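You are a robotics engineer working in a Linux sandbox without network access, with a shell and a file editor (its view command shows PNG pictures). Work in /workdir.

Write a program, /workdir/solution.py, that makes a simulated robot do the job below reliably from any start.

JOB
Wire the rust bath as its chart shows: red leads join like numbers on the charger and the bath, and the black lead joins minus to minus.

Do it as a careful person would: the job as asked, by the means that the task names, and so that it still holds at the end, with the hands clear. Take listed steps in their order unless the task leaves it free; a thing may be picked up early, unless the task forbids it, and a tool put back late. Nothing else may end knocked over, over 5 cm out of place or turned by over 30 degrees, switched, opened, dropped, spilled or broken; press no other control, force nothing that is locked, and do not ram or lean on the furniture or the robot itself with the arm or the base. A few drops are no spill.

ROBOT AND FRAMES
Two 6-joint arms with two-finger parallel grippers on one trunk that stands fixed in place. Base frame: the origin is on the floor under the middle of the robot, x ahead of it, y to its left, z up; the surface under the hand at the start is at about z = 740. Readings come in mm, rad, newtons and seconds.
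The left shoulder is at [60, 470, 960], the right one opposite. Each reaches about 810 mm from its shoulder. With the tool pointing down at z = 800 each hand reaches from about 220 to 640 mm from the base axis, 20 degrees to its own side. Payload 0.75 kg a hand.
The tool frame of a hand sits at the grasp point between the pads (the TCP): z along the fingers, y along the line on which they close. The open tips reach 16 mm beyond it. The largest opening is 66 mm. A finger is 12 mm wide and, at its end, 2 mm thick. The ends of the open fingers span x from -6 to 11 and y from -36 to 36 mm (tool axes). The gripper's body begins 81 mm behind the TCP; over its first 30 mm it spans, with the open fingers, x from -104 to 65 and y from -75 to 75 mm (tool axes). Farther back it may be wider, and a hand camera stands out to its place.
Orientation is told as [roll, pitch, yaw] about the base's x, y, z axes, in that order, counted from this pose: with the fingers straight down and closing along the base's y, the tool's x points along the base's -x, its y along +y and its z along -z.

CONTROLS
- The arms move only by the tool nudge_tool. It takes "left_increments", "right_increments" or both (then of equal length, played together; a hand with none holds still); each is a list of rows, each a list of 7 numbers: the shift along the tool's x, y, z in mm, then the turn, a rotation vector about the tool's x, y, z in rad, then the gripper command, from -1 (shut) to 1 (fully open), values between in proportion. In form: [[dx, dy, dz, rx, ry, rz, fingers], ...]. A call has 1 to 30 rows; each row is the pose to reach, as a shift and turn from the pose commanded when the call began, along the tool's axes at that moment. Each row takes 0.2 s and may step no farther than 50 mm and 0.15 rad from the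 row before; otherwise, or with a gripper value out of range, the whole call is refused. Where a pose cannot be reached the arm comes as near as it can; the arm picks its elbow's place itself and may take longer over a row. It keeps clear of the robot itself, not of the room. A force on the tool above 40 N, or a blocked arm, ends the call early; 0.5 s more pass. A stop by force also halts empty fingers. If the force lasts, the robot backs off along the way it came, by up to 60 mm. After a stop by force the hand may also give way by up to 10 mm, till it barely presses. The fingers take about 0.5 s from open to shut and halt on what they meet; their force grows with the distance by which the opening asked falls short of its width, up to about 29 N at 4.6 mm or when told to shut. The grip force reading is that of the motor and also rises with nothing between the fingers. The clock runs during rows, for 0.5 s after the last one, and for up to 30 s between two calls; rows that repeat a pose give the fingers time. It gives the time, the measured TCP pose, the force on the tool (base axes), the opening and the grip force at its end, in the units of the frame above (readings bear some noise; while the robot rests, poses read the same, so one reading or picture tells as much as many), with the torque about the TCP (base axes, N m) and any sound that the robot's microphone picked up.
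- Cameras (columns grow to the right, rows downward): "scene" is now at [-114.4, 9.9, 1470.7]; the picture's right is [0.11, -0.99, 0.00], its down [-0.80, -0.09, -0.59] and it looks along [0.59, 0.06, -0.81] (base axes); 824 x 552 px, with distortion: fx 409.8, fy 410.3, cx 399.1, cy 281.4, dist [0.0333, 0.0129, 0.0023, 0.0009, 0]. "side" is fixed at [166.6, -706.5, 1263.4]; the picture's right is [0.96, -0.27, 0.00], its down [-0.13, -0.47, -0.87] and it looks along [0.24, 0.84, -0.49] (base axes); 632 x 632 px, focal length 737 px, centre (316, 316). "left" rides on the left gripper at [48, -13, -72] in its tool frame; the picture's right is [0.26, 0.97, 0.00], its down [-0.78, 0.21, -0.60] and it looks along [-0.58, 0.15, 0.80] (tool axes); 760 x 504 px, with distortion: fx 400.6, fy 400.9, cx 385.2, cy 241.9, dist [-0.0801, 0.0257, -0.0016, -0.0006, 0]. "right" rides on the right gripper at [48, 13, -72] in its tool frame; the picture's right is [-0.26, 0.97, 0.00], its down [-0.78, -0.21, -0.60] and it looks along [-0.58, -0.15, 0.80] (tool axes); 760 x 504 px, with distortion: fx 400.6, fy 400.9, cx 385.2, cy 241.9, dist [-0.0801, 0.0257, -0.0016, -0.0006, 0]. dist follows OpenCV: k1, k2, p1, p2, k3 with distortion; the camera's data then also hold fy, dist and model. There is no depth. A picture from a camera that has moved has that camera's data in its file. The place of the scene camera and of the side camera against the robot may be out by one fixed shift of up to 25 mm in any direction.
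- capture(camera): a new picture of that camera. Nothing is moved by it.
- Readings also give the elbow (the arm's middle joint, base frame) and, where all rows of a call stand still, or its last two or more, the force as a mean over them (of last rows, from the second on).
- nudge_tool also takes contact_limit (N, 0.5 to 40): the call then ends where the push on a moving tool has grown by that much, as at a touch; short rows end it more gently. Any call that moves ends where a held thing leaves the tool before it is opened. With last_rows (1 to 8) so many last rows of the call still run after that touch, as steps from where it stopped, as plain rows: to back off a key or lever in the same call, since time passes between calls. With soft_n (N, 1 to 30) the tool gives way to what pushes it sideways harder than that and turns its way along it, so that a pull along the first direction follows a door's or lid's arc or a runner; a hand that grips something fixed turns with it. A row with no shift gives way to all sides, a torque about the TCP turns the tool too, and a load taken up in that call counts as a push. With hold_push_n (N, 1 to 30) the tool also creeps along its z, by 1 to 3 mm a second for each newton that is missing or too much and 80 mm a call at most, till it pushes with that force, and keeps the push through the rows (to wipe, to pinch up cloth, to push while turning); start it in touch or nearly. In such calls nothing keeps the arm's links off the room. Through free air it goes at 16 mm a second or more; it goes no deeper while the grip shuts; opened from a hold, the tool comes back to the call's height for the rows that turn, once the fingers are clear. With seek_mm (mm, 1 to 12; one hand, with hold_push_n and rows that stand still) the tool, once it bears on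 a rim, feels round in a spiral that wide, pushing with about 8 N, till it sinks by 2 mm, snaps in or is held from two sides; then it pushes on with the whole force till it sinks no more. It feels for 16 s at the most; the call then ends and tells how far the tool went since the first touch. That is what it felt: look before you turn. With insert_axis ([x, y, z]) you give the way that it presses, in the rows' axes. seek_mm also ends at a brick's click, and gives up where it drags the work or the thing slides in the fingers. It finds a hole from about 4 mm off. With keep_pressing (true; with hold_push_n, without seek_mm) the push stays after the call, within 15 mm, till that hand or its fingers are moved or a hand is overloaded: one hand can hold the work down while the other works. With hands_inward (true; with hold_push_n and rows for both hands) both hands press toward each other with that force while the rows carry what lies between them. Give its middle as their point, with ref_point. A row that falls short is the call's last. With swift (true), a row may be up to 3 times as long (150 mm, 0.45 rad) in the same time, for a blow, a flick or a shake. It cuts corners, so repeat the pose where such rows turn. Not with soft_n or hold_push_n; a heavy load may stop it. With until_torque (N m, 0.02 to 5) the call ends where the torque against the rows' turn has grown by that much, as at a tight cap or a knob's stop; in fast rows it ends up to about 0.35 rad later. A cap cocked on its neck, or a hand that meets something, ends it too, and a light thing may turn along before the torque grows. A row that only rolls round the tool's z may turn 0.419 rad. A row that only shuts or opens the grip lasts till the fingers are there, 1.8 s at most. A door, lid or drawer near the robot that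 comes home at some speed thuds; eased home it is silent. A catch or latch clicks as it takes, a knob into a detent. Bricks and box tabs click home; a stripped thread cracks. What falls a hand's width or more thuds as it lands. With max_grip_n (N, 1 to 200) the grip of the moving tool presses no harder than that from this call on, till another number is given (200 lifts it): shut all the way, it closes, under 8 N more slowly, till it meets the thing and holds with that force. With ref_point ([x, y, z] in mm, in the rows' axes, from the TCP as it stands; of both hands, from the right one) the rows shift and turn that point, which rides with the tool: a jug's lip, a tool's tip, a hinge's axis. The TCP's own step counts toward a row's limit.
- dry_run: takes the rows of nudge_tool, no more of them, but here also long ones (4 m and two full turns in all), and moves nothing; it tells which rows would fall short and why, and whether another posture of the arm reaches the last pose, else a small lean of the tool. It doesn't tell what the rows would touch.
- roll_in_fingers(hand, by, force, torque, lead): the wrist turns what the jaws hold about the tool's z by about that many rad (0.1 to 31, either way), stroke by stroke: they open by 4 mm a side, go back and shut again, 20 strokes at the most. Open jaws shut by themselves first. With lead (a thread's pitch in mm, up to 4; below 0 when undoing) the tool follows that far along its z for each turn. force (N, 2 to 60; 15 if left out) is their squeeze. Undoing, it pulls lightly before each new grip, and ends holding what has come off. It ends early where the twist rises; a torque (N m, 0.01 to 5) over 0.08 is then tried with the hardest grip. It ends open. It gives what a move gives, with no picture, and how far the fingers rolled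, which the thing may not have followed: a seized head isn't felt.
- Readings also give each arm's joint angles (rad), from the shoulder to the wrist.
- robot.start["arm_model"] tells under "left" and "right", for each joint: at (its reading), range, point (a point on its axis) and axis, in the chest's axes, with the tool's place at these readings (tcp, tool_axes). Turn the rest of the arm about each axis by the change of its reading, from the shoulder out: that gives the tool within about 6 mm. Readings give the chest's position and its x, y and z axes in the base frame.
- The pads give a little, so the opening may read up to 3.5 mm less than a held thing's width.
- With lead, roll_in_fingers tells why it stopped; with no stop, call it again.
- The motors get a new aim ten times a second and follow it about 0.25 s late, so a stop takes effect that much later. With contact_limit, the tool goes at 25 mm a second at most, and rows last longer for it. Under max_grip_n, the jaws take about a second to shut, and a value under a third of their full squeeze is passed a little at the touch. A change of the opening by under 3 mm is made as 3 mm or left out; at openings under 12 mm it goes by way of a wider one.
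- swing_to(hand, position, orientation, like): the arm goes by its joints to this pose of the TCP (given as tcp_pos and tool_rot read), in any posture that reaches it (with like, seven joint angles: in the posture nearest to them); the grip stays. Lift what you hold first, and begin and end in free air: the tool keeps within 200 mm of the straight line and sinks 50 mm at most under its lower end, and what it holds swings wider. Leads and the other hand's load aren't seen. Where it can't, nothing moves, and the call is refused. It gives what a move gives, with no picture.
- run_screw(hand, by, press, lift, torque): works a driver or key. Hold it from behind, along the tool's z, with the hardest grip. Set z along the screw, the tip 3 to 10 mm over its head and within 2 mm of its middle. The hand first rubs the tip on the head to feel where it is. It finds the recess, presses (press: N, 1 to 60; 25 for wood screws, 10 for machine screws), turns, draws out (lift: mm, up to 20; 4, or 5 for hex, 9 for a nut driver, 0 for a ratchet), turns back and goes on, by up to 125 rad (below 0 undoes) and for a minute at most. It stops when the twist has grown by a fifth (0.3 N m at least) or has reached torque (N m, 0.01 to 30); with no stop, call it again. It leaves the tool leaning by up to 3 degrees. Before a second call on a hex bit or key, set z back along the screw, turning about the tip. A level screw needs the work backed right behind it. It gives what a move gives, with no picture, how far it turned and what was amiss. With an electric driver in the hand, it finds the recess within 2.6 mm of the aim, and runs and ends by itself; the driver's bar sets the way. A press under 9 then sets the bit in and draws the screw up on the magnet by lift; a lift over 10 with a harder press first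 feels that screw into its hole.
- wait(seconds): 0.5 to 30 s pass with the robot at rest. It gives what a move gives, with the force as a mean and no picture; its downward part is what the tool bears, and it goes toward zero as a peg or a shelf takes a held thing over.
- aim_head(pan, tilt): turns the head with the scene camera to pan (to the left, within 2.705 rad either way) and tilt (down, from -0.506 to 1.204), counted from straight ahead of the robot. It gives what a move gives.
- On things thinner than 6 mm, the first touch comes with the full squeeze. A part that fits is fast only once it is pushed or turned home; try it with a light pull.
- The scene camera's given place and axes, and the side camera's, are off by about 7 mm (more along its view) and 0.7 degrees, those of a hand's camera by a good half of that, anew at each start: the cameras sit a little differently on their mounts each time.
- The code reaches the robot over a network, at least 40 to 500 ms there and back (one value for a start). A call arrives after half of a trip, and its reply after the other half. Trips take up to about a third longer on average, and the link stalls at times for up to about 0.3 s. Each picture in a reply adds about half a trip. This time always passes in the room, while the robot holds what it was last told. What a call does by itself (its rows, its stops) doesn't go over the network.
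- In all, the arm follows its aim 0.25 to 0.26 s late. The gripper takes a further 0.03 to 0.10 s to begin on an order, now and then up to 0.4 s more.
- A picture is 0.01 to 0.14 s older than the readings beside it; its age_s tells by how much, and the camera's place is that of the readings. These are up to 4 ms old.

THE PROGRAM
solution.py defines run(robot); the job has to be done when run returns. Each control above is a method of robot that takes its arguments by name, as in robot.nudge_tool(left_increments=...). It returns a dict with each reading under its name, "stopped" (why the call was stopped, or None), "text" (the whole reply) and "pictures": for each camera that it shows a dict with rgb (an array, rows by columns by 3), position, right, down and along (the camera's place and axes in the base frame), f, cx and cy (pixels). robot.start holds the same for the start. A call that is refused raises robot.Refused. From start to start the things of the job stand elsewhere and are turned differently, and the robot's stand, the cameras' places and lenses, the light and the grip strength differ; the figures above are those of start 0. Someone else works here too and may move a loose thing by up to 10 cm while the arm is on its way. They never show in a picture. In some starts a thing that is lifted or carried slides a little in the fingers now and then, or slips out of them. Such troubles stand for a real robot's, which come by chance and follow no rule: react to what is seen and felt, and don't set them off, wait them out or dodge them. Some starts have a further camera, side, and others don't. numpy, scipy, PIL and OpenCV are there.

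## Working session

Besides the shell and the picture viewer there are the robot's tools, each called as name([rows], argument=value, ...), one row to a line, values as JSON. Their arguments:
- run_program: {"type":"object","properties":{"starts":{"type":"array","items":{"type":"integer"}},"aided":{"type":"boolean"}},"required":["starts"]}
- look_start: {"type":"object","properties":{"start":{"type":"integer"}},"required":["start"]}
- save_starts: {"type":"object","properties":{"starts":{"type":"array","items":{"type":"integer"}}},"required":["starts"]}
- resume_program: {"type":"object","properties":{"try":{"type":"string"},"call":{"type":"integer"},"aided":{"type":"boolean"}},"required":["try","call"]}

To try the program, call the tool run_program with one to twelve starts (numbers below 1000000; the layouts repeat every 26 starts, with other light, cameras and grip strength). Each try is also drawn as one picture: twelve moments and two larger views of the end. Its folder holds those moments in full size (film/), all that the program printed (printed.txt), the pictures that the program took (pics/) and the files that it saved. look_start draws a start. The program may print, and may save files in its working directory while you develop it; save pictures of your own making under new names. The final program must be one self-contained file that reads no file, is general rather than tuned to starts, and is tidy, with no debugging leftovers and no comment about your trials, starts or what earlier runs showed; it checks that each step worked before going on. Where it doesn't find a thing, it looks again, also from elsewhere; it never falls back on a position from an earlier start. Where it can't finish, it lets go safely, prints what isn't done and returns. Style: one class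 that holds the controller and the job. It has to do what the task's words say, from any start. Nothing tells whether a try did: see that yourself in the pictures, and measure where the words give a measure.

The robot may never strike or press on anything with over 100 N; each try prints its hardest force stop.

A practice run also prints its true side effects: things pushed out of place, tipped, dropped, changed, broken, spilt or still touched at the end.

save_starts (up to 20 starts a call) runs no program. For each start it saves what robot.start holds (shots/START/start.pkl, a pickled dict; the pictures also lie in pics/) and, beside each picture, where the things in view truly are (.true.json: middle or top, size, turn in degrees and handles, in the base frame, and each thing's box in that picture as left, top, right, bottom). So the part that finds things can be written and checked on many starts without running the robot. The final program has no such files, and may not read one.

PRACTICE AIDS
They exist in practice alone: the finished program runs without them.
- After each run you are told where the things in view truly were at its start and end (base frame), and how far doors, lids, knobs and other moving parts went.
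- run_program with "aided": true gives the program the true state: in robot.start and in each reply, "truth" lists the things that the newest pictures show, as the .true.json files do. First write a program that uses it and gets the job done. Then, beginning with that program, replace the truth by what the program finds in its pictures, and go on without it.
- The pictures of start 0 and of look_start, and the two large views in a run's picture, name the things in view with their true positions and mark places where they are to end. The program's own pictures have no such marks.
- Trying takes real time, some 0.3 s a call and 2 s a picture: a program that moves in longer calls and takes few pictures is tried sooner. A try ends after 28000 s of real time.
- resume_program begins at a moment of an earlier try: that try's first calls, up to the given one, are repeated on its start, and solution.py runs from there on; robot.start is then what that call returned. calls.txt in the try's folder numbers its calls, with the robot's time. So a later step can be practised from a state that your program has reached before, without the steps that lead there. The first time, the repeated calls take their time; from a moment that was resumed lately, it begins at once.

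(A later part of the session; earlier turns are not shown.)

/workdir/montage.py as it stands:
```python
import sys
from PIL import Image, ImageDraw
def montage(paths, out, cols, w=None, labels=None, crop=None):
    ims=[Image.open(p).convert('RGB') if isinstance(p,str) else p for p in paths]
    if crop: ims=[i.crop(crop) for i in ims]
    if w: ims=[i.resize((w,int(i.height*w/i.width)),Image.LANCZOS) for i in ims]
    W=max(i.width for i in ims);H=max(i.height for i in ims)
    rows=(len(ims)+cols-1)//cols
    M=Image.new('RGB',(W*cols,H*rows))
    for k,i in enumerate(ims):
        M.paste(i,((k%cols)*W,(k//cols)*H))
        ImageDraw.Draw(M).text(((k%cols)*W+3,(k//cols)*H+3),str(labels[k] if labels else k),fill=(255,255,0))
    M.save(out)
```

```bash
cd /workdir; cat dev.py geo.py debug.py build.py
```

```text
from vis import *


def box_outline(eye, low, high, layer, pitch):
    """The silhouette of a box as seen from eye, all in the box's axes."""
    low, high = np.array(low, float), np.array(high, float)
    parts = []
    for i in range(3):
        j, k = (i + 1) % 3, (i + 2) % 3
        for sj in (-1, 1):
            for sk in (-1, 1):
                a = low.copy()
                a[j], a[k] = (high if sj > 0 else low)[j], (high if sk > 0 else low)[k]
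                faces_j, faces_k = sj * (eye[j] - a[j]) > 0, sk * (eye[k] - a[k]) > 0
                if faces_j != faces_k and not (i < 2 and a[2] == low[2]):
                    b = a.copy()
                    a[i], b[i] = low[i] + 3, high[i] - 3
                    ends = (a, b) if (sj * sk > 0) == faces_j else (b, a)
                    parts.append(strip(*ends, max(2, int((high[i] - low[i]) / pitch)), layer))
    return np.vstack(parts) if parts else np.zeros((0, 7))


def rectangle(x0, x1, y0, y1, layer, pitch):
    corners = np.array([(x0, y0, 0), (x1, y0, 0), (x1, y1, 0), (x0, y1, 0), (x0, y0, 0)], float)
    return np.vstack([strip(a, b, int(np.linalg.norm(b - a) / pitch), layer) for a, b in zip(corners, corners[1:])])


def spots(xs, ys, zs, layer, wanted):
    return np.stack(grid(xs, ys, zs), 1), layer, wanted


def charger_model():
    row, pitch = -15.9, 38.8
    sockets = {name: np.array([row, (2 - i) * pitch, 0]) for i, name in enumerate(("1", "2", "3", "4", "minus"))}

    def outline(eye):
        parts = [box_outline(eye, (-64.4, -99.5, -75), (64.4, 99.5, 0), BLUE, 8), rectangle(19.5, 59.8, -92, -36.7, WHITE, 6)]
        for name, (x, y, _) in sockets.items():
            parts += [circle(x, y, 10.55, DARK if name == "minus" else RED, 24), circle(x, y, 2.2, DARK, 6)]
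        return np.vstack(parts)

    reds = np.array([p + d for name, p in sockets.items() if name != "minus" for d in ((6, 0, 0), (-6, 0, 0), (0, 6, 0), (0, -6, 0))])
    groups = [(reds, RED, 1), spots([row], pitch * np.arange(-2.5, 3), [0], BLUE, 1), spots([row - 5, row + 5], [-2 * pitch - 5, -2 * pitch + 5], [0], RED, 0),
              spots([20, 35, 50], [-20, 10, 40, 70, 90], [0], BLUE, 1), spots([22, 34, 46], [-82, -63, -44], [0], WHITE, 1),
              spots([-58], [-90, -57, -19, 19, 57, 90], [0], BLUE, 1), spots([-30, 10, 40], [-112, 112], [0], BLUE, 0), spots([77], [-60, 0, 60], [0], BLUE, 0)]
    return Bag(name="charger", top=820., half=np.array([65., 100.]), solids=[(0, 65, 100, 820)], sockets=sockets, outline=outline,
               groups=groups, behind_plug=(BLUE, (15, 18, 21, 24)), filled={})


def bath_model():
    sockets = {name: np.array([x, y, 0.]) for name, x, y in (("1", 49, 85), ("2", -40, 85), ("3", 49, -85), ("4", -40, -85), ("minus", -25.1, 0))}

    def outline(eye):
        parts = []
        for name, (x, y, _) in sockets.items():
            parts += [circle(x, y, 9.85, GOLD, 24), circle(x, y, 2.1, DARK, 6),
                      box_outline(eye, (x - 34.5, y - 17.8, -18), (x + 15.4, y + 17.8, 0), DARK if name == "minus" else RED, 6)]
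        return np.vstack(parts)

    def around(names, offsets):
        return np.array([sockets[name] + (*d, 0) for name in names for d in offsets])

    ring, block = ((6, 0), (-6, 0), (0, 6), (0, -6)), ((10, 14), (10, -14), (-12, 14), (-12, -14), (-28, 14), (-28, -14))
    groups = [(around(sockets, ring), GOLD, 1), (around("1234", block), RED, 1), (around(["minus"], block[:4]), DARK, 1),
              (around("1234", ((-10, 33), (-10, -33))), RED, 0)]
    return Bag(name="bath", top=846., half=np.array([84., 122.]), solids=[(0, 84, 122, 822), (-5, 71, 104, 846)], sockets=sockets,
               outline=outline, groups=groups, behind_plug=(GOLD, (0, 2)), filled={})


def uncovered(model, eye, points):
    """Which points of a device are not behind a plug that stands on it; all in the device's axes."""
    clear = np.ones(len(points), bool)
    sight = unit(points - eye)
    for name in model.filled:
        for height in (3, 13, 23, 33):
            middle = model.sockets[name] + height * UP - eye
            clear &= np.linalg.norm(middle - (sight @ middle)[:, None] * sight, axis=1) > 9
    return clear


def device_score(view, model, eye, shifts, turns):
    groups = [(points[uncovered(model, eye, points)], layer, wanted) for points, layer, wanted in model.groups]
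    if model.filled:
        stands = [(model.sockets[name] + height * UP, plug.colour) for name, plug in model.filled.items() for height in (10, 18, 26)]
        groups.append((np.array([at for at, _ in stands]), np.array([colour for _, colour in stands]), 1))
    score = 1.0
    for points, layer, wanted in groups:
        px = project(view, points @ turns.transpose(0, 2, 1) + shifts[:, None])
        seen = in_sight(view, px)
        match, unseen = 1 - np.abs(sample(view.paint, layer, px) - wanted), 0.2 * len(points) + 0.1
        score = score * (0.1 + 0.9 * ((match * seen).sum(1) + 0.5 * unseen) / (seen.sum(1) + unseen))
    return score


def fit_device(view, model, p, R, spread, reaches, pivot):
    eye = R.T @ (view.p - p)
    outline = model.outline(eye)
    depth = (outline[:, :3] @ R.T + p - view.p) @ view.R[:, 2]
    sight = unit(eye - outline[:, :3])
    outline = outline[(depth > 30) & (sight[:, 2] > 0.16) & uncovered(model, eye, outline[:, :3])]

    def pose(x):
        return pivot + x[:3] + turn(x[3:]) @ (p - pivot), turn(x[3:]) @ R

    fit = fit_outline(view, lambda x: placed(outline, *pose(x)), spread, reaches)
    p, R = pose(fit.x)
    discs = {name: fit.good[np.linalg.norm(outline[:, :3] - at, axis=1) < 11].sum() for name, at in model.sockets.items()}
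    return Bag(p=p, R=R, fit=fit, discs=discs, score=fit.good.sum() / (fit.shown.sum() + 30))


def find_device(view, model, p, R, span, twist, spread, step, pivot=None):
    """Searches within span (mm) and twist (rad) of a pose for the best fit; turns are about pivot."""
    dx, dy, yaw = grid(*[step * np.arange(-(span // step), span // step + 1)] * 2, np.linspace(-twist, twist, 2 * int(twist / 0.07) + 1))
    shifts, turns, eye = p + np.c_[dx, dy, 0 * dx] @ R.T, R @ turn(yaw[:, None] * UP), R.T @ (view.p - p)
    score = np.concatenate([device_score(view, model, eye, shifts[i:i + 4000], turns[i:i + 4000]) for i in range(0, len(dx), 4000)])
    score *= 1 - 0.3 * (dx ** 2 + dy ** 2) / (span + 1) ** 2 / 2
    grain = np.linalg.norm(model.sockets["minus"] - eye) / view.f[0]
    reaches = np.clip(np.array([2, 1.4, 0.8, 0.4]) * step / grain, 2, 25).tolist() + [3, 2]
    fits = []
    while len(fits) < 4 and score.max() > 0:
        best = score.argmax()
        fits.append(fit_device(view, model, shifts[best], turns[best], spread, reaches, shifts[best] if pivot is None else pivot))
        score[np.linalg.norm(shifts - shifts[best], axis=1) < 15] = 0
    return max(fits, key=lambda found: found.score)
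SIDES = {"left": 1, "right": -1}
STRAIGHT_DOWN = np.diag([-1., 1., -1.])
TABLE = 740.
LYING = TABLE + 7.5
CORD = 490.
SLACK = 350.
TRAIL = 385.
UPRIGHT = np.pi / 2
CORNER = np.array([8.3, 0, 15])
JOINTS = (0, 1, 3, 4, 5, 6)
PLAY = np.radians([0.16, 0.8, 0.34, 0.05, 0.2, 0.05])
STIFFNESS = 1000 * np.array([150., 230, 260, 57, 87, 10])


def tool_axes(heading, lean=0., roll=0.):
    """A tool that faces heading, with its fingers leaning that way and rolled about that direction."""
    return Rotation.from_euler("ZXY", [heading, roll, -lean]).as_matrix() @ STRAIGHT_DOWN


def level(heading):
    return np.array([np.cos(heading), np.sin(heading), 0.])


def heading_of(v):
    return np.arctan2(v[1], v[0])


def wrapped(angle):
    return (angle + np.pi) % (2 * np.pi) - np.pi


def aligning(a, b):
    """The least turn that takes the direction a to b."""
    return turn(unit(np.cross(a, b)) * np.arccos(np.clip(a @ b, -1, 1)))


def gripper_points(hand, width):
    """Points on the hull of the gripper in tool axes, and which of them lie on the fingers."""
    fingers = [(x, side * (width / 2 + 2 + 0.3 * (16 - z)), z) for side in (1, -1) for z in (15, 5, -8, -22, -36, -50, -62)
               for x in (min(8 + 0.3 * (16 - z), 28), max(-2 - 0.39 * (16 - z), -28))]
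    body = np.vstack([np.stack(grid(*part), 1) for part in (
        ((-20, 0, 20), np.linspace(-75, 75, 13), [-73]), ((-32, 32), np.linspace(-75, 75, 7), [-100]),
        ((45, 65), np.array((-10, 0, 10)) - 16 * SIDES[hand], (-73, -93)),
        ((-65, -106), (-21, 0, 21), [-105]), ([-118], (-21, 0, 21), [-133]), ((-35, 35), (-35, 0, 35), (-140, -180, -220)))])
    return np.vstack([fingers, body]), np.arange(len(fingers) + len(body)) < len(fingers)


def box_distance(points, centre, heading, half):
    d = np.abs((points - centre) @ turn(UP * heading)) - half
    return np.linalg.norm(np.maximum(d, 0), axis=-1) + np.minimum(d.max(-1), 0)


def twist_between(start, goal):
    return np.r_[goal[0] - start[0], turn_of(goal[1] @ start[1].T)]


def fit_held(view, p, axis, colour, play=None):
    """Fits a plug between the fingers, in tool axes: about the given pose or, given its play (mm) to either side, after a
    search all round it."""
    across = np.array([0., 1, 0])
    away = np.cross(axis, across)
    if play is not None:
        sideways = np.linspace(-1, 1, 2 * round(play / 1.2) + 1) * play * (play > 0.6)
        along, deep, aside, pitch, yaw = grid(np.arange(-12, 13.), np.arange(-8, 9, 2.), sideways, np.arange(-.4, .41, .1), sideways / 20)
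        shifts = p + along[:, None] * axis + deep[:, None] * away + aside[:, None] * across
        turns = turn(pitch[:, None] * across + yaw[:, None] * away)
        outline = placed(plug_outline(view.p, p, axis, colour), -p, np.eye(3))
        best = np.concatenate([edge_support(view, outline, shifts[i:i + 3000], turns[i:i + 3000], 3.) for i in range(0, len(shifts), 3000)]).argmax()
        p, axis = shifts[best], turns[best] @ axis
        away = unit(np.cross(axis, across))

    def pose(x):
        return p + x[0] * axis + x[1] * away + x[2] * across, turn(x[3] * across + x[4] * away) @ axis

    spread, reaches = ([.5, .2, .3, .003, .005], [3, 2]) if play is None else ([4, 3, .5 + play / 3, .1, .02 + play / 50], [6, 3, 2, 2])
    fit = fit_outline(view, lambda x: plug_outline(view.p, *pose(x), colour), spread, reaches)
    p, axis = pose(fit.x)
    return Bag(p=p, axis=axis, fit=fit, ends=fit.good[ENDS].mean(), score=fit.good.sum() / max(fit.shown.sum(), 30))


# ======== development only ========
import time as _time, pickle as _pickle, traceback as _tb
from PIL import Image as _Image, ImageDraw as _Draw
np.set_printoptions(precision=1, suppress=True, linewidth=250)
_log = open("log.txt", "w"); _views = []; _S = Bag(depth=0, n=0, truth=None, w=None)
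def L(*a): _log.write(" " * _S.depth + " ".join(str(x) for x in a) + "\n"); _log.flush()
def _s(v):
    if isinstance(v, Bag):
        if hasattr(v, "name"): return v.name
        if hasattr(v, "rgb"): return "view"
        if hasattr(v, "colour"): return "plug%s%s" % ("RGK"[v.colour], v.p[:2].round())
        return "bag"
    if isinstance(v, np.ndarray):
        if v.shape == (3, 3): return "R" + str(np.degrees(Rotation.from_matrix(v @ STRAIGHT_DOWN).as_euler("ZXY")).round())
        return str(v.round(2))
    if isinstance(v, (tuple, list)): return "(" + ",".join(_s(x) for x in v[:8]) + ")"
    if isinstance(v, float): return "%.2f" % v
    return str(v)
def _flush():
    while _views:
        n, v, fits = _views.pop()
        im = _Image.fromarray((255 * (v.rgb / 255.) ** .8).astype(np.uint8)); d = _Draw.Draw(im)
        for f in fits:
            for p, g, s in zip(f.px, f.good, f.shown):
                if s: d.rectangle([p[0] - .5, p[1] - .5, p[0] + .5, p[1] + .5], fill=(0, 255, 0) if g > .4 else (255, 0, 255))
        im.save("o%03d.jpg" % n, quality=88)
def _rec(name, pick):
    f = globals()[name]
    def g(view, *a, **k):
        r = f(view, *a, **k)
        if _views: _views[-1][2].extend(pick(r))
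        if name == "find_device" and len(a) > 7:
            with open("fits.pkl", "ab") as o: _pickle.dump(dict(n=_S.n, pic=_S.pic, p=view.p, R=view.R, tcp=view.tcp, hidden=np.packbits(view.hidden), dev=a[0].name, filled={n: p.colour for n, p in a[0].filled.items()}, args=a[1:], found=(r.p, r.R, r.score, r.discs)), o)
        if name == "find_device": L("  dev", a[0].name, r.p, np.degrees(turn_of(r.R @ a[2].T)), "d", r.p - a[1], "score %.2f" % r.score, [int(x) for x in r.discs.values()])
        if name == "fit_held": L("  held", len(a) > 3, "%.2f %.2f" % (r.score, r.ends), r.p, "slant %.1f" % np.degrees(np.arctan2(r.axis[0], r.axis[2])))
        if name == "lying_plugs": L("  plugs", " ".join("%s%s%d/%d" % ("RGK"[p.colour], p.p.round().astype(int), p.paint * 100, p.edges * 100) for p in r if p.edges > .4))
        return r
    globals()[name] = g
_rec("find_device", lambda r: [r.fit]); _rec("lying_plugs", lambda r: [p.fit for p in r if p.edges > .45]); _rec("fit_held", lambda r: [r.fit])
_mv = make_view
def make_view(pic):
    _flush(); v = _mv(pic); _views.append((_S.n, v, [])); return v
class _Robot:
    def __init__(s, r): s.r = r; s.start = r.start; s.Refused = r.Refused
    def __getattr__(s, name):
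        def f(**k):
            r = getattr(s.r, name)(**k); _S.n += 1
            if name == "capture":
                T = r.get("truth"); o = ""; pic = r["pictures"][k["camera"]]
                if k["camera"] == "scene": _S.scene = dict(pic, rgb=cv2.imencode(".png", pic["rgb"])[1])
                else: _S.pic = {a: b for a, b in pic.items() if a != "rgb"}
                if T and k["camera"] != "scene":
                    p = _S.w.pose(k["camera"])[0]; P = [t for t in T if "plug" in t["name"]]
                    if P: t = min(P, key=lambda t: np.linalg.norm(t["centre"] - p)); o = "true %s tilt %s yaw %s" % (t["centre"], t["tilt"], t["yaw"])
                L("  #%d pic" % _S.n, k["camera"], o)
            elif name == "nudge_tool":
                h = "left" if "left_increments" in k else "right"; opt = {a: b for a, b in k.items() if "incr" not in a and a != "insert_axis"}
                extra = [l.replace("the commanded pose is now the measured one", "RB").replace(" tool went since the first touch", "").replace("the force on the tool changed", "touch")[:110] for l in r["text"].split("\n") if l and not l.startswith(("left_", "right_", "time", "chest", "head ", "left joints allow", "right joints allow"))]
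                L("  #%d t%.0f" % (_S.n, r["time_s"]), h[0], len(k[h + "_increments"]), _S.goal, "->", np.array(r[h + "_tcp_pos"]), "F", np.array(r[h + "_force"]).round(), "w", r[h + "_grip_width"], opt or "", extra or "")
            return r
        return f
def _state(w):
    ix = lambda p: next((i for i, q in enumerate(w.plugs) if q is p), None)
    return dict(devices=[(d.p, d.heading, d.seen_by, {n: ix(p) for n, p in d.filled.items()}) for d in w.devices], offset=w.offset, table=w.table, mount=w.mount,
                plugs=[dict(vars(p), mate=ix(p.mate), socket=p.socket and (p.socket[0].name == "bath", p.socket[1])) for p in w.plugs], leads={n: ix(p) for n, p in w.leads.items()},
                pic=_S.scene, last={k: v for k, v in w.last.items() if k not in ("pictures", "truth")})
def _trace(name):
    f = getattr(Wiring, name)
    def g(self, *a, **k):
        if name == "advance": _pickle.dump(_state(self), open("s%04d.pkl" % _S.n, "wb"))
        _S.w = self; L(name, *map(_s, a)); _S.depth += 1
        try:
            r = f(self, *a, **k)
            if name == "sound": L("= sounded", self.held.p)
            elif name == "survey": L("= stands", " ".join("%s%s" % (d.name[0], n) for d in self.devices for n in d.filled), "loose", [_s(p) + "?" * (not p.seen) for p in self.plugs if not p.socket])
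            elif r is not None: L("=", _s(r))
            if name == "take": L("mount", [(m.p - m.told_p, round(m.quality, 2)) for m in self.mount.values()], "offset", list(self.offset.values()))
            return r
        except Mishap as m:
            L("!!", m); raise
        finally: _S.depth -= 1
    setattr(Wiring, name, g)
for _n in "advance survey choose_plug take lay insert shift spot sound lower recover press search rake shove pull_out put_back sweep trim approach sight".split():
    if hasattr(Wiring, _n): _trace(_n)
def _goal(name):
    f = getattr(Wiring, name)
    def g(self, hand, p, R, *a, **k):
        _S.goal = "%s%s%s" % (name[0], p, " F%d" % k["push"] if k.get("push") else ""); r = f(self, hand, p, R, *a, **k); _S.goal = ""; return r
    setattr(Wiring, name, g)
_S.goal = ""; _goal("move"); _goal("creep")
_print = print; LIMIT = 4; _S.mishaps = 0
class _Enough(Exception): pass
def print(*a):
    L(*a)
    if str(a[0]).startswith("mishap: "):
        _S.mishaps += 1
        if _S.mishaps > LIMIT: raise _Enough()
    if str(a[0]).startswith(("not wired", "all five")): _print(*a, "mishaps", _S.mishaps)
_sg = Wiring.set_grip
def _set_grip(self, hand, width, force=200.):
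    if width == 26. and "truth" in self.robot.start: L("gap"); self.look(hand); L("= 0 ")
    _sg(self, hand, width, force)
Wiring.set_grip = _set_grip
def run(robot):
    try: Wiring(_Robot(robot)).run()
    except _Enough: _print("gave up")
    except Exception: L(_tb.format_exc()); _print(_tb.format_exc()[-300:])
    _flush()
import sys
parts=[open('vis.py').read(), open('dev.py').read().replace('from vis import *\n\n\n',''), open('geo.py').read(), open('ctl.py').read()]
s='\n\n'.join(p.strip('\n')+'\n' for p in parts)
open('lib.py','w').write(s)
extra=''.join('\n'+a+'\n' for a in sys.argv[1:] if a!='final')
open('solution.py','w').write(s+(open('debug.py').read()+extra if 'final' not in sys.argv else ''))
```

```bash
cd /workdir; grep -n "covered\|watched" ctl_v5.py | grep -v uncovered; sed -n '/def covered/,/^    def [a-z_]*(self.*:$/p' ctl_v5.py | head -40; grep -n "watched" ed5.py | head; cat edit.py
```

```text
317:        """Which spots lie before or beside the devices, and are not covered by them as seen from eye."""
498:        px = project(view, found.p + (device.sockets[name] + device.watched) @ found.R.T)
660:            covered = []
663:                covered.append(self.sight(hand, device, name, *spans))
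664:                if covered[-1] is None:
667:                return max(covered[1:]) > 0.03
16:s.rep('''        px = project(view, found.p + (device.sockets[name] + device.watched) @ found.R.T)
132:d.rep("""groups=groups, watched=np.vstack([circle(0, 0, radius, 0, 40)[:, :3] for radius in (13, 15)]),
134:d.rep("""groups=groups, watched=np.vstack([circle(0, 0, radius, 0, 40)[:, :3] for radius in (6, 8)]),
import re
class Src:
    def __init__(s,f='ctl.py'): s.f=f; s.s=open(f).read()
    def put(s,name,new,after=None):
        m=re.search(r'^    def %s\(.*?(?=^    def |^    # ---|^\ndef run|\Z)'%(after or name),s.s,re.S|re.M)
        assert m,name
        new=new.strip('\n')+'\n\n' if new else ''
        s.s=s.s[:m.end()]+new+s.s[m.end():] if after else s.s[:m.start()]+new+s.s[m.end():]
    def rep(s,a,b,n=1):
        assert s.s.count(a)>=1,a
        assert n==0 or s.s.count(a)==n,(s.s.count(a),a)
        s.s=s.s.replace(a,b)
    def save(s): open(s.f,'w').write(s.s)
```

```bash
cd /workdir; ls; ls tries 2>/dev/null | tail -15; cat ev.py; cat lg.sh; cat sc.py
```

```text
a0.txt
a1.txt
an1.py
an2.py
an3.py
an4.py
an5.py
an6.py
base.py
build.py
cal_f.py
camlib.py
chk.py
ctl.py
ctl_v1.py
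ctl_v2.py
ctl_v3.py
ctl_v4.py
ctl_v5.py
dbg.py
debug.py
dev.py
devfits.pkl
dr.py
ds.py
e1.py
e10.py
e11.py
e2.py
e3.py
e4.py
e5.py
e6.py
e7.py
e8.py
e9.py
ed1.py
ed2.py
ed3.py
ed4.py
ed5.py
ed6.py
edit.py
ev.py
geo.py
ins.py
kin.py
layouts.pkl
lg.sh
lib.py
montage.py
mounts.pkl
ov.py
pics
pr.py
pr2.py
prep.py
pushes.py
rep.py
runs
sc.py
sh.py
shots
showrun.py
solution.py
stands.pkl
start0
t0.py
t1.py
t10.py
t11.py
t12.py
t13.py
t14.py
t15.py
t16.py
t2.py
t3.py
t4.py
t5.py
t6.py
t7.py
t8.py
t9.py
tk.py
tr.py
v
vis.py
worlds.pkl
x0.py
x1.py
x2.py
x3.py
xb.sh
import sys,glob,re
n=int(sys.argv[2]) if len(sys.argv)>2 else 25; a=int(sys.argv[3]) if len(sys.argv)>3 else 0
for d in sorted(glob.glob('runs/'+sys.argv[1]+'*')):
    print('==',d); out=[]; call=0; cur=''; last=''
    for l in open(d+'/log.txt'):
        m=re.match(r' *#(\d+)',l)
        if m: call=int(m.group(1))
        t=l.strip()
        if t.startswith('advance'):
            if cur: out.append(cur)
            cur='#%d %s:'%(call,t[8:]); last=''
        elif re.match(r'(take|trim|insert|lay|search|shove|pull_out|put_back|rake|drag|haul|unplug|clear)\b',t):
            w=t.split(); 
            cur+=' '+(('T' if t.endswith('True') else 'pick')+w[1][0]+re.sub(r'[. ]+',' ',t[t.index('plug')+4:t.index(']')+1]).replace(' ]',']').replace('[ ','[') if w[0]=='take' else 'I'+w[1][0]+w[2]+'#%d'%call if w[0]=='insert' else w[0])
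        elif t.startswith('press'): cur+=' p'
        elif 'heard: snap' in t: cur+=' SNAP'
        elif t.startswith('gap'): last='gap'
        elif last=='gap' and t.startswith('#') and 'true' in t: cur+=' z'+t.split(']')[0].split(',')[-1].strip()[:3]
        elif last=='gap' and t.startswith('= '): last=''
        elif t.startswith('!!') and t!=last: cur+=' !!#%d '%call+t[3:48]; last=t
        elif t.startswith('the plug is out'): cur+=' OUT:'+t[19:]
        elif t.startswith(('Traceback','not wired','all five')): cur+=' '+t
    out.append(cur); print('\n'.join(out[a:a+n]))
#!/bin/bash
# lg.sh run from to [width]
awk -v a=$2 -v b=$3 '{ if (match($0,/^ *#[0-9]+/)) { s=substr($0,RSTART,RLENGTH); sub(/ *#/,"",s); n=s+0 } if (n>=a && n<=b) print }' /workdir/runs/$1*/log.txt | sed 's/^ *//; s/  */ /g; s/\[ /[/g; s/ \]/]/g' | cut -c1-${4:-170}
import sys,glob,pickle,cv2
from lib import *
# sc.py run_start:n,n ... -> v/a.png ; crops of the scene at state dumps
ims=[]; K=float(sys.argv[1]); cols=int(sys.argv[2])
for a in sys.argv[3:]:
    r,ns=a.split(':'); d=glob.glob('runs/'+r.replace('_','_start'))[0]
    for n in (ns.split(',') if ns else [f[-8:-4] for f in sorted(glob.glob(d+'/s0*.pkl')+glob.glob(d+'/s1*.pkl'))]):
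        s=pickle.load(open(d+'/s%04d.pkl'%int(n),'rb')); rgb=cv2.imdecode(s['pic']['rgb'],1)
        v=make_view(dict(s['pic'],rgb=rgb)); c=project(v,(s['devices'][0][0]+s['devices'][1][0])/2-[50,0,20]).astype(int)+100
        im=cv2.resize(np.pad(rgb,((100,100),(100,100),(0,0)))[c[1]-65:c[1]+125,c[0]-160:c[0]+160],None,fx=K,fy=K,interpolation=cv2.INTER_CUBIC)
        cv2.putText(im,'%s #%d'%(r,int(n)),(4,14),0,.5,(255,255,0),1); ims.append(im)
while len(ims)%cols: ims.append(0*ims[0])
cv2.imwrite('v/a.png',np.vstack([np.hstack(ims[i:i+cols]) for i in range(0,len(ims),cols)])[...,::-1])
```

```bash
cd /workdir; sed -n 485,503p ctl_v5.py; sed -n 650,672p ctl_v5.py; python3 ev.py 032 40 | cut -c1-260
```

```text
        known = self.belief(hand, device)
        view.p, view.R = view.tcp + known.tilt @ (view.p - view.tcp), known.tilt @ view.R
        upright, fits = turn(UP * device.heading), []
        for span, lift in [(span, 0) for span in spans] + [(spans[-1], lift * min(1, spans[-1] / 15)) for lift in (7, -7)]:
            spread = np.repeat([10, .06], 3) * min(1, span / 25)
            fits.append(find_device(view, device, known.p + lift * UP, upright, span, 0.15 * (span > 20), spread, min(6., 1 + span / 5), view.tcp))
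            if fits[-1].score > 0.45:
                break
        found = max(fits, key=lambda fit: fit.score)
        if found.score < 0.3 and found.discs[name] < 14:
            return None
        wrong = upright @ found.R.T
        device.seen_by[hand] = Bag(p=view.tcp + wrong @ (found.p - view.tcp), tilt=wrong @ known.tilt)
        px = project(view, found.p + (device.sockets[name] + device.watched) @ found.R.T)
        return np.mean((sample(view.paint, RED, px) + sample(view.paint, DARK, px) > 0.6) & in_sight(view, px))

    def belief(self, hand, device):
        """Where a device stands by a hand's readings, and the turn that takes the read axes of its tool to the true ones."""
        return device.seen_by.get(hand) or Bag(p=device.p + self.offset[hand], tilt=np.eye(3))

        Tells whether a cord lies near the socket."""
        hand = self.held.hand
        lookouts = self.LOOKOUTS.copy()
        while lookouts[0, 0] < 170 and self.ease(hand, *self.aim(device, name, heading, *lookouts[0])) < 0.4:
            lookouts[0] += (12, 0, -2, -0.02)
        p, R = self.aim(device, name, heading, *lookouts[0])
        before = [p + [-back, 0, -10] for back in (40, 20)]
        self.move(hand, next((q for q in before if self.ease(hand, q, R) > 0.3), p), R)
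        for again in range(3):
            covered = []
            for offsets, within, spans in zip(lookouts, (12., 5., 2.5), ((110,), (18, 30), (6, 15))):
                self.move(hand, *self.aim(device, name, heading, *(offsets + again * np.array([12, -4, 3, 0]))), within=within)
                covered.append(self.sight(hand, device, name, *spans))
                if covered[-1] is None:
                    break
            else:
                return max(covered[1:]) > 0.03
            device.seen_by.pop(hand, None)
        raise Mishap(f"the {hand} hand does not see the {device.name}")

    def alight(self, device, name, heading, aside, drift=np.zeros(3)):
        """Sets the pin down lightly, so far beside a socket, allowing for the drift of the arm. Returns the pose aimed at."""
== runs/032_start0
#4 charger minus: TlK[304 262] trim Icminus#19 p SNAP z831
#71 charger 4: TlR[415 321] trim !!#123 the plug slipped out of the fingers
#127 charger 4: TlR[305 306] trim Ic4#195 p SNAP z831
#242 charger 3: TlR[340 283] trim Ic3#294 p SNAP z831
#342 charger 2: TlR[257 313] trim Ic2#398 p SNAP z831
#446 charger 1: TlR[221 286] trim Ic1#481 p SNAP z831
#530 bath 2: TrR[284 -165] trim Ib2#545 p SNAP z857
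#601 bath 1: TrR[275 -108] trim Ib1#681 p p pull_out p shove pull_out !!#795 the plug slipped out of the fingers
#799 bath 1: TlR[502 121] !!#802 the plug is not where it was
#805 bath 1: TlR[502 121] !!#808 the plug is not where it was
#810 bath 1: picklR[502 121] !!#814 the plug is not where it was
#818 bath 1: picklR[502 121] !!#822 the plug is not where it was
#826 bath 1: picklR[502 121] !!#830 the plug is not where it was
== runs/032_start1
#4 charger minus: TlK[398 398] trim !!#39 the plug slipped out of the fingers
#43 charger minus: TlK[341 343] trim Icminus#62 p p p SNAP z831
#129 charger 4: TlR[474 395] !!#146 the plug slipped out of the fingers
#150 charger 4: picklR[479 400] lay
#182 charger 4: TlR[398 351] trim Ic4#198 p p SNAP z831
#257 charger 3: TlR[432 395] trim !!#337 the plug slipped out of the fingers
#341 charger 3: TlR[486 371] !!#360 the plug does not sit well in the fingers put_back pull_out lay
#387 charger 3: TlR[429 290] trim Ic3#454 p p p pull_out p SNAP z831
#565 charger 2: TlR[365 365] trim Ic2#582 p SNAP z831
#634 charger 1: TlR[315 363] trim Ic1#652 p SNAP z832
#706 bath 2: TlR[396 -52] trim Ib2#758 p shove SNAP z857
#822 bath 1: TlR[363 7] trim Ib1#904 p p SNAP z857
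#969 bath minus: TrK[413 -143] !!#984 the fingers did not close on the plug
#987 bath minus: TrK[411 -145] !!#1001 the fingers did not close on the plug
#1004 bath minus: TrK[410 -144] !!#1018 the fingers did not close on the plug
== runs/032_start11
#4 charger minus: TlK[353 297] trim Icminus#73 p SNAP z831
#125 charger 4: TlR[429 320] trim Ic4#160 p SNAP z832
#209 charger 3: TlR[386 294] trim Ic3#263 p p p pull_out p p SNAP z831
#386 charger 2: TlR[320 291] trim Ic2#430 p SNAP z831
#478 charger 1: TlR[289 267] trim Ic1#494 p SNAP z831
#545 bath 2: TrR[339 -157] trim Ib2#587 p SNAP z857
#635 bath 1: TrR[326 -111] trim Ib1#681 !!#715 the right arm fell short put_back pull_out lay
#735 bath 1: TrR[338 -94] trim Ib1#778 !!#810 the right arm fell short put_back pull_out lay
#829 bath 1: TlR[348 -28] trim !!#950 the plug does not sit well in the fingers put_back pull_out lay !!#969 the plug slipped out of the fingers
#973 bath 1: TlR[279 79] trim Ib1#1018 p p p SNAP z857
#1095 bath minus: TrK[348 -224] trim Ibminus#1132 p p p pull_out p SNAP z857 OUT:socket minus of the bath
#1241 bath minus: !!#1241 there is no way to move the plug to a better 
#1242 bath minus: !!#1242 there is no way to move the plug to a better 
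#1243 bath minus: search !!#1289 a plug is nowhere to be seen
#1291 bath minus: !!#1291 there is no way to move the plug to a better 
== runs/032_start12
#4 charger minus: TlK[307 234] trim !!#39 the plug slipped out of the fingers
#43 charger minus: search TlK[245 195] trim !!#97 the plug does not sit well in the fingers put_back pull_out lay
#126 charger minus: TlK[281 133] trim Icminus#193 p p p pull_out p p p shove SNAP !!#332 the left arm was stopped: stopped in row 4 (l put_back pull_out lay
#368 charger minus: TlK[297 104] trim !!#412 the plug slipped out of the fingers
#417 charger minus: TlK[345 49] !!#421 the plug is not where it was
#425 charger minus: TlK[345 49] !!#429 the plug is not where it was
#433 charger minus: TlK[345 49] !!#437 the plug is not where it was
== runs/032_start17
#4 charger minus: TlK[436 311] trim Icminus#46 p SNAP z831
#98 charger 4: TlR[503 280] trim Ic4#132 p SNAP z831
#179 charger 3: TlR[470 308] trim !!#219 the plug slipped out of the fingers
#223 charger 3: TlR[438 295] trim Ic3#253 p SNAP z831
#302 charger 2: TlR[404 298] trim Ic2#319 p shove pull_out p shove SNAP z832
#438 charger 1: TlR[339 301] trim Ic1#457 p SNAP z831
#506 bath 2: pickrR[428 -129] lay
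#536 bath 2: TlR[348 -51] trim Ib2#551 p shove pull_out !!#608 the plug slipped out of the fingers
#612 bath 2: rake !!#612 the plug is out of the hands' reach
#613 bath 2: rake !!#613 the plug is out of the hands' reach
#614 bath 2: rake !!#614 the plug is out of the hands' reach
#615 bath 2: rake !!#615 the plug is out of the hands' reach
#616 bath 2: rake !!#616 the plug is out of the hands' reach
== runs/032_start20
#4 charger minus: TlK[378 388] trim Icminus#21 p SNAP z831
#73 charger 4: TlR[489 413] trim Ic4#112 p SNAP z831
#163 charger 3: pickrR[444 -129] lay
#194 charger 3: TlR[430 451] trim Ic3#248 p p SNAP z831
#311 charger 2: TlR[336 424] trim Ic2#328 p SNAP z831
#380 charger 1: TlR[281 437] trim Ic1#418 p p SNAP z831
#483 bath 2: TlR[352 -4] trim Ib2#531 p p p shove SNAP z858
#620 bath 1: TlR[351 53] trim Ib1#637 p shove SNAP z857
#704 bath minus: TrK[387 -77] trim !!#749 the plug slipped out of the fingers
#753 bath minus: TrK[383 -87] trim Ibminus#789 p p shove SNAP z858 OUT:socket minus of the bath
#870 bath minus: search !!#913 a plug is nowhere to be seen
#915 bath minus: picklK[658 231] !!#918 the plug is not where it was
#921 bath minus: rake !!#925 the plug is not where it was
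#928 bath minus: picklK[658 230] !!#931 the plug is not where it was
#934 bath minus: rake !!#938 the plug is not where it was
#941 bath minus: rake !!#945 the plug is not where it was
== runs/032_start3
#4 charger minus: TlK[395 338] trim Icminus#75 p SNAP z831
#126 charger 4: picklR[461 341] lay
#160 charger 4: TlR[383 299] trim !!#201 the plug slipped out of the fingers
#205 charger 4: TlR[352 260] trim Ic4#247 p shove pull_out !!#311 the plug slipped out of the fingers
#315 charger 4: picklR[556 146] !!#322 the plug lies turned out of reach
#326 charger 4: rake
#346 charger 4: rake
#364 charger 4: rake
#384 charger 4: rake
#405 charger 4: rake
#426 charger 4: rake
#447 charger 3: TlR[428 334] trim !!#480 the plug slipped out of the fingers
#484 charger 3: TlR[379 309] trim !!#519 the plug slipped out of the fingers
#523 charger 3: TlR[412 284] trim !!#561 the plug slipped out of the fingers
#565 charger 3: TlR[361 273] trim !!#601 the plug slipped out of the fingers
== runs/032_start6
#4 charger minus: TlK[350 241] trim Icminus#70 p SNAP z831
#119 charger 4: TlR[465 232] trim !!#156 the plug slipped out of the fingers
#160 charger 4: TlR[416 218] trim !!#198 the plug slipped out of the fingers
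#202 charger 4: TlR[324 193] trim !!#253 the plug slipped out of the fingers
#257 charger 4: TlR[312 132] !!#260 the plug lies otherwise than it seemed
#263 charger 4: TlR[312 132] !!#266 the plug lies otherwise than it seemed
#269 charger 4: TlR[312 132] trim !!#391 the plug slipped out of the fingers
#395 charger 4: TlR[309 101] trim Ic4#443 p shove pull_out !!#518 the plug slipped out of the fingers
== runs/032_start7
#4 charger minus: TlK[376 322] !!#18 the plug slipped out of the fingers
#22 charger minus: TlK[374 326] trim !!#134 the plug does not sit well in the fingers put_back pull_out lay
#159 charger minus: TlK[318 269] trim Icminus#229 p p SNAP z831
#294 charger 4: TlR[500 374] !!#311 the plug slipped out of the fingers
#315 charger 4: TlR[491 382] trim !!#418 the plug slipped out of the fingers
#422 charger 4: TlR[382 288] trim Ic4#478 p shove pull_out !!#553 the plug slipped out of the fingers
#557 charger 4: search TlR[534 203] trim !!#603 the plug slipped out of the fingers
#607 charger 4: TlR[431 358] trim Ic4#680 p p p shove SNAP z831
#772 charger 3: TlR[403 331] trim !!#807 the plug slipped out of the fingers
== runs/032_start9
#4 charger minus: TlK[383 305] trim Icminus#69 p SNAP z831
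#122 charger 4: TlR[450 309] trim Ic4#158 p SNAP z831
#211 charger 3: TlR[416 301] trim Ic3#264 p shove SNAP z831
#326 charger 2: TlR[349 304] trim Ic2#344 p shove SNAP z832
#406 charger 1: TlR[314 333] trim Ic1#423 p SNAP z831
#471 bath 2: TrR[354 -165] trim Ib2#486 p shove SNAP z857
#551 bath 1: TrR[338 -96] trim Ib1#597 p SNAP z857
#646 bath minus: TrK[372 -260] trim Ibminus#758 p SNAP z858
#812 bath 3: TrR[413 -215] trim Ib3#866 p p SNAP z857 OUT:socket minus of the bath
#932 bath minus: search !!#975 a plug is nowhere to be seen
#977 bath minus: rake !!#977 the plug is out of the hands' reach
#978 bath minus: rake !!#978 the plug is out of the hands' reach
#979 bath minus: search !!#1024 a plug is nowhere to be seen
#1026 bath minus: rake !!#1026 the plug is out of the hands' reach
#1027 bath minus: rake !!#1027 the plug is out of the hands' reach
#1028 bath minus: rake !!#1028 the plug is out of the hands' reach
```

```bash
cd /workdir; cat t14.py; cat ov.py; ./lg.sh 032_start1/ 969 986 200 2>/dev/null | head -5; awk '{ if (match($0,/^ *#[0-9]+/)) { s=substr($0,RSTART,RLENGTH); sub(/ *#/,"",s); n=s+0 } if (n>=969 && n<=986) print }' runs/032_start1/log.txt | sed 's/^ *//; s/  */ /g' | cut -c1-160; ls runs/032_start1 | head; ls runs/032_start1/pics | tail -22 | head -12
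```

```text
import sys,glob,pickle,cv2
from lib import *
np.set_printoptions(precision=2,suppress=True,linewidth=200)
rows=[]
for d in sorted(glob.glob('runs/0[23][0789]_*')):
    ever=set()
    for f in sorted(glob.glob(d+'/s[01]*.pkl')):
        try: s=pickle.load(open(f,'rb'))
        except Exception as e: continue
        v=make_view(dict(s['pic'],rgb=cv2.imdecode(s['pic']['rgb'],1)))
        for m,(p,h,_,filled) in zip((charger_model(),bath_model()),s['devices']):
            for name,o in m.sockets.items():
                at=p+turn(UP*h)@o; across=unit(np.cross(at-v.p,UP)); colour=DARK if name=='minus' else RED
                if name in filled: ever.add((m.name,name))
                def S(stack,layer,hs,asides):
                    up,aside=grid(hs,asides); return sample(stack,layer,project(v,at+up[:,None]*UP+aside[:,None]*across))
                A=(-4,-2,0,2,4)
                old=min(S(v.paint,colour,hs,A).mean() for hs in ((2,4,6),(15,18,21)))
                hi=(15,18,21,24)
                feats=[old,S(v.paint,RED,hi,A).mean(),S(v.paint,DARK,hi,A).mean(),S(v.edge,DARK,hi,(-3,0,3)).mean()-S(v.edge,DARK,hi,(-15,-13,13,15)).mean(),
                       S(v.edge,DARK,hi,(-3,0,3)).mean()-np.percentile(S(v.edge,DARK,hi,(-15,-13,13,15)),25), S(v.paint,GOLD,(0,2),(-3,0,3)).mean(), S(v.paint,BLUE,hi,(-3,0,3)).mean()]
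                rows.append((d[5:],f[-8:-4],m.name,name,name in filled,(m.name,name) in ever,feats))
pickle.dump(rows,open('stands.pkl','wb'))
for dev in ('charger','bath'):
  for names in (['minus'],list('1234')):
    for fil,ev in ((True,True),(False,True),(False,False)):
        F=np.array([r[6] for r in rows if r[2]==dev and r[3] in names and r[4]==fil and r[5]==ev])
        if len(F): 
            print(dev,names[0],'filled' if fil else 'OUT' if ev else 'empty',len(F)); print(np.percentile(F,[0,5,50,95,100],axis=0))
import sys,glob
from montage import *
d=glob.glob('runs/'+sys.argv[1]+'*')[0]; n=[int(a) for a in sys.argv[2].split(',')]
box=eval(sys.argv[3]) if len(sys.argv)>3 else (130,0,630,330); cols=int(sys.argv[4]) if len(sys.argv)>4 else min(len(n),3)
montage([d+'/o%03d.jpg'%k for k in n],'v/a.png',cols,crop=box,labels=n,w=int(sys.argv[5]) if len(sys.argv)>5 else None)
#969 pic scene 
dev charger [593.4 277.8 820.4] [-0. 0.1 0.1] d [0.2 0.2 0. ] score 0.68 [16, 16, 17, 16, 11]
dev bath [583.7 23. 848.5] [-0.1 -0.1 3.3] d [-7.1 5.5 0.2] score 0.65 [7, 8, 25, 27, 27]
plugs K[ 413 -143 747]76/87 R[ 433 -117 747]57/96 R[ 461 -103 747]46/93 K[ 596 -102 747]46/66 K[474 499 747]27/41 R[534 145 748]17/47 K[ 590 -507 748]10/44
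plugs R[581 276 828]39/66 R[574 315 828]39/58 R[568 353 827]38/58 R[589 239 827]35/58 R[595 195 828]22/48
= stands cminus c4 c3 c2 c1 b2 b1 loose ['plugK[ 413. -143.]', 'plugR[ 433. -117.]', 'plugR[ 461. -103.]']
advance bath minus
choose_plug bath minus
= plugK[ 413. -143.]
take right plugK[ 413. -143.] True
#970 t1291 r 12 m[ 363.6 -165.7 905. ] -> [ 363.7 -171. 904.8] F [-3. -3. 0.] w 65.9 
#971 t1293 r 6 c[ 380.4 -164.4 845. ] -> [ 380.8 -162.8 844.7] F [-1. -1. 1.] w 65.9 
spot right plugK[ 413. -143.]
#972 pic right true [383.0, -141.0, 748.0] tilt 90 yaw -11.0
plugs R[ 433 -101 740]100/100 R[ 404 -118 744]100/94 K[ 386 -143 741]59/81 K[ 385 -143 758]74/49 R[681 134 749]56/48
= plugK[ 386. -143.]
#973 t1296 r 6 c[ 386.1 -141.5 788.1] -> [ 383.5 -143.2 785.3] F [-2. -4. 1.] w 31.0 
#974 t1298 r 2 c[ 386.1 -141.5 788.1] -> [ 386. -141.2 788.3] F [-2. -1. -1.] w 31.0 
#975 pic right true [383.0, -141.0, 748.0] tilt 90 yaw -11.0
plugs K[ 386 -141 741]49/92
#976 t1299 r 4 c[ 386.4 -139.2 765.3] -> [ 387.1 -139.3 765.1] F [-2. -2. 1.] w 31.0 
#977 pic right true [383.0, -141.0, 748.0] tilt 90 yaw -11.0
plugs R[ 404 -115 746]89/72 K[ 386 -140 742]48/90
lower right [ 386.4 -138.1 749.8] R[81. 0. 0.] 6
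#978 t1301 r 2 c[ 386.4 -138.1 759.8] -> [ 388.3 -136.8 761.6] F [-1. -2. 1.] w 31.0 
#979 t1302 r 2 c[ 386.4 -138.1 757.3] -> [ 385.5 -138.2 756.6] F [-3. -2. 1.] w 31.0 
#980 t1303 r 2 c[ 386.4 -138.1 754.8] -> [ 386.1 -138.1 756.3] F [-2. -3. 4.] w 30.7 
#981 t1304 r 2 c[ 386.4 -138.1 752.3] -> [ 386.4 -137.8 756.3] F [-0. -1. 10.] w 31.0 
= 6.46
#982 t1305 r 2 c[ 386.4 -137.8 756.3] -> [ 386.3 -137.8 756.2] F [ 0. -1. 6.] w 31.0 
#983 t1311 r 3 -> [ 386.6 -137.8 756.2] F [3. 2. 7.] w 18.2 {'max_grip_n': 200.0} 
#984 t1314 r 3 -> [ 386.3 -137.7 756.2] F [1. 0. 1.] w 32.3 {'max_grip_n': 200.0} 
!! the fingers did not close on the plug
!! the fingers did not close on the plug
mishap: the fingers did not close on the plug
recover
survey
#985 t1315 r 6 m[ 365.3 -159.1 950. ] -> [ 362.1 -161.4 931. ] F [-1. 0. -1.] w 32.3 
#986 t1319 r 13 m[ 300. -430. 1030.] -> [ 300.9 -428.4 1035.1] F [2. 1. 1.] w 65.9 
calls.txt
film
film.png
fits.pkl
log.txt
o000.jpg
o004.jpg
o007.jpg
o009.jpg
o012.jpg
924_left.json
924_left.png
932_left.json
932_left.png
935_left.json
935_left.png
948_left.json
948_left.png
950_left.json
950_left.png
959_left.json
959_left.png
```

```bash
cd /workdir; python3 -c "
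from montage import *
montage(['runs/032_start1/pics/%d_right.png'%k for k in (972,975,977)],'v/a.png',3,crop=(130,0,630,400),labels=(972,975,977))"
```

```text
Traceback (most recent call last):
  File "<string>", line 3, in <module>
    montage(['runs/032_start1/pics/%d_right.png'%k for k in (972,975,977)],'v/a.png',3,crop=(130,0,630,400),labels=(972,975,977))
    ~~~~~~~^^^^^^^^^^^^^^^^^^^^^^^^^^^^^^^^^^^^^^^^^^^^^^^^^^^^^^^^^^^^^^^^^^^^^^^^^^^^^^^^^^^^^^^^^^^^^^^^^^^^^^^^^^^^^^^^^^^^^^
  File "/workdir/montage.py", line 4, in montage
    ims=[Image.open(p).convert('RGB') if isinstance(p,str) else p for p in paths]
         ~~~~~~~~~~^^^
FileNotFoundError: [Errno 2] No such file or directory: 'runs/032_start1/pics/972_right.png'
```

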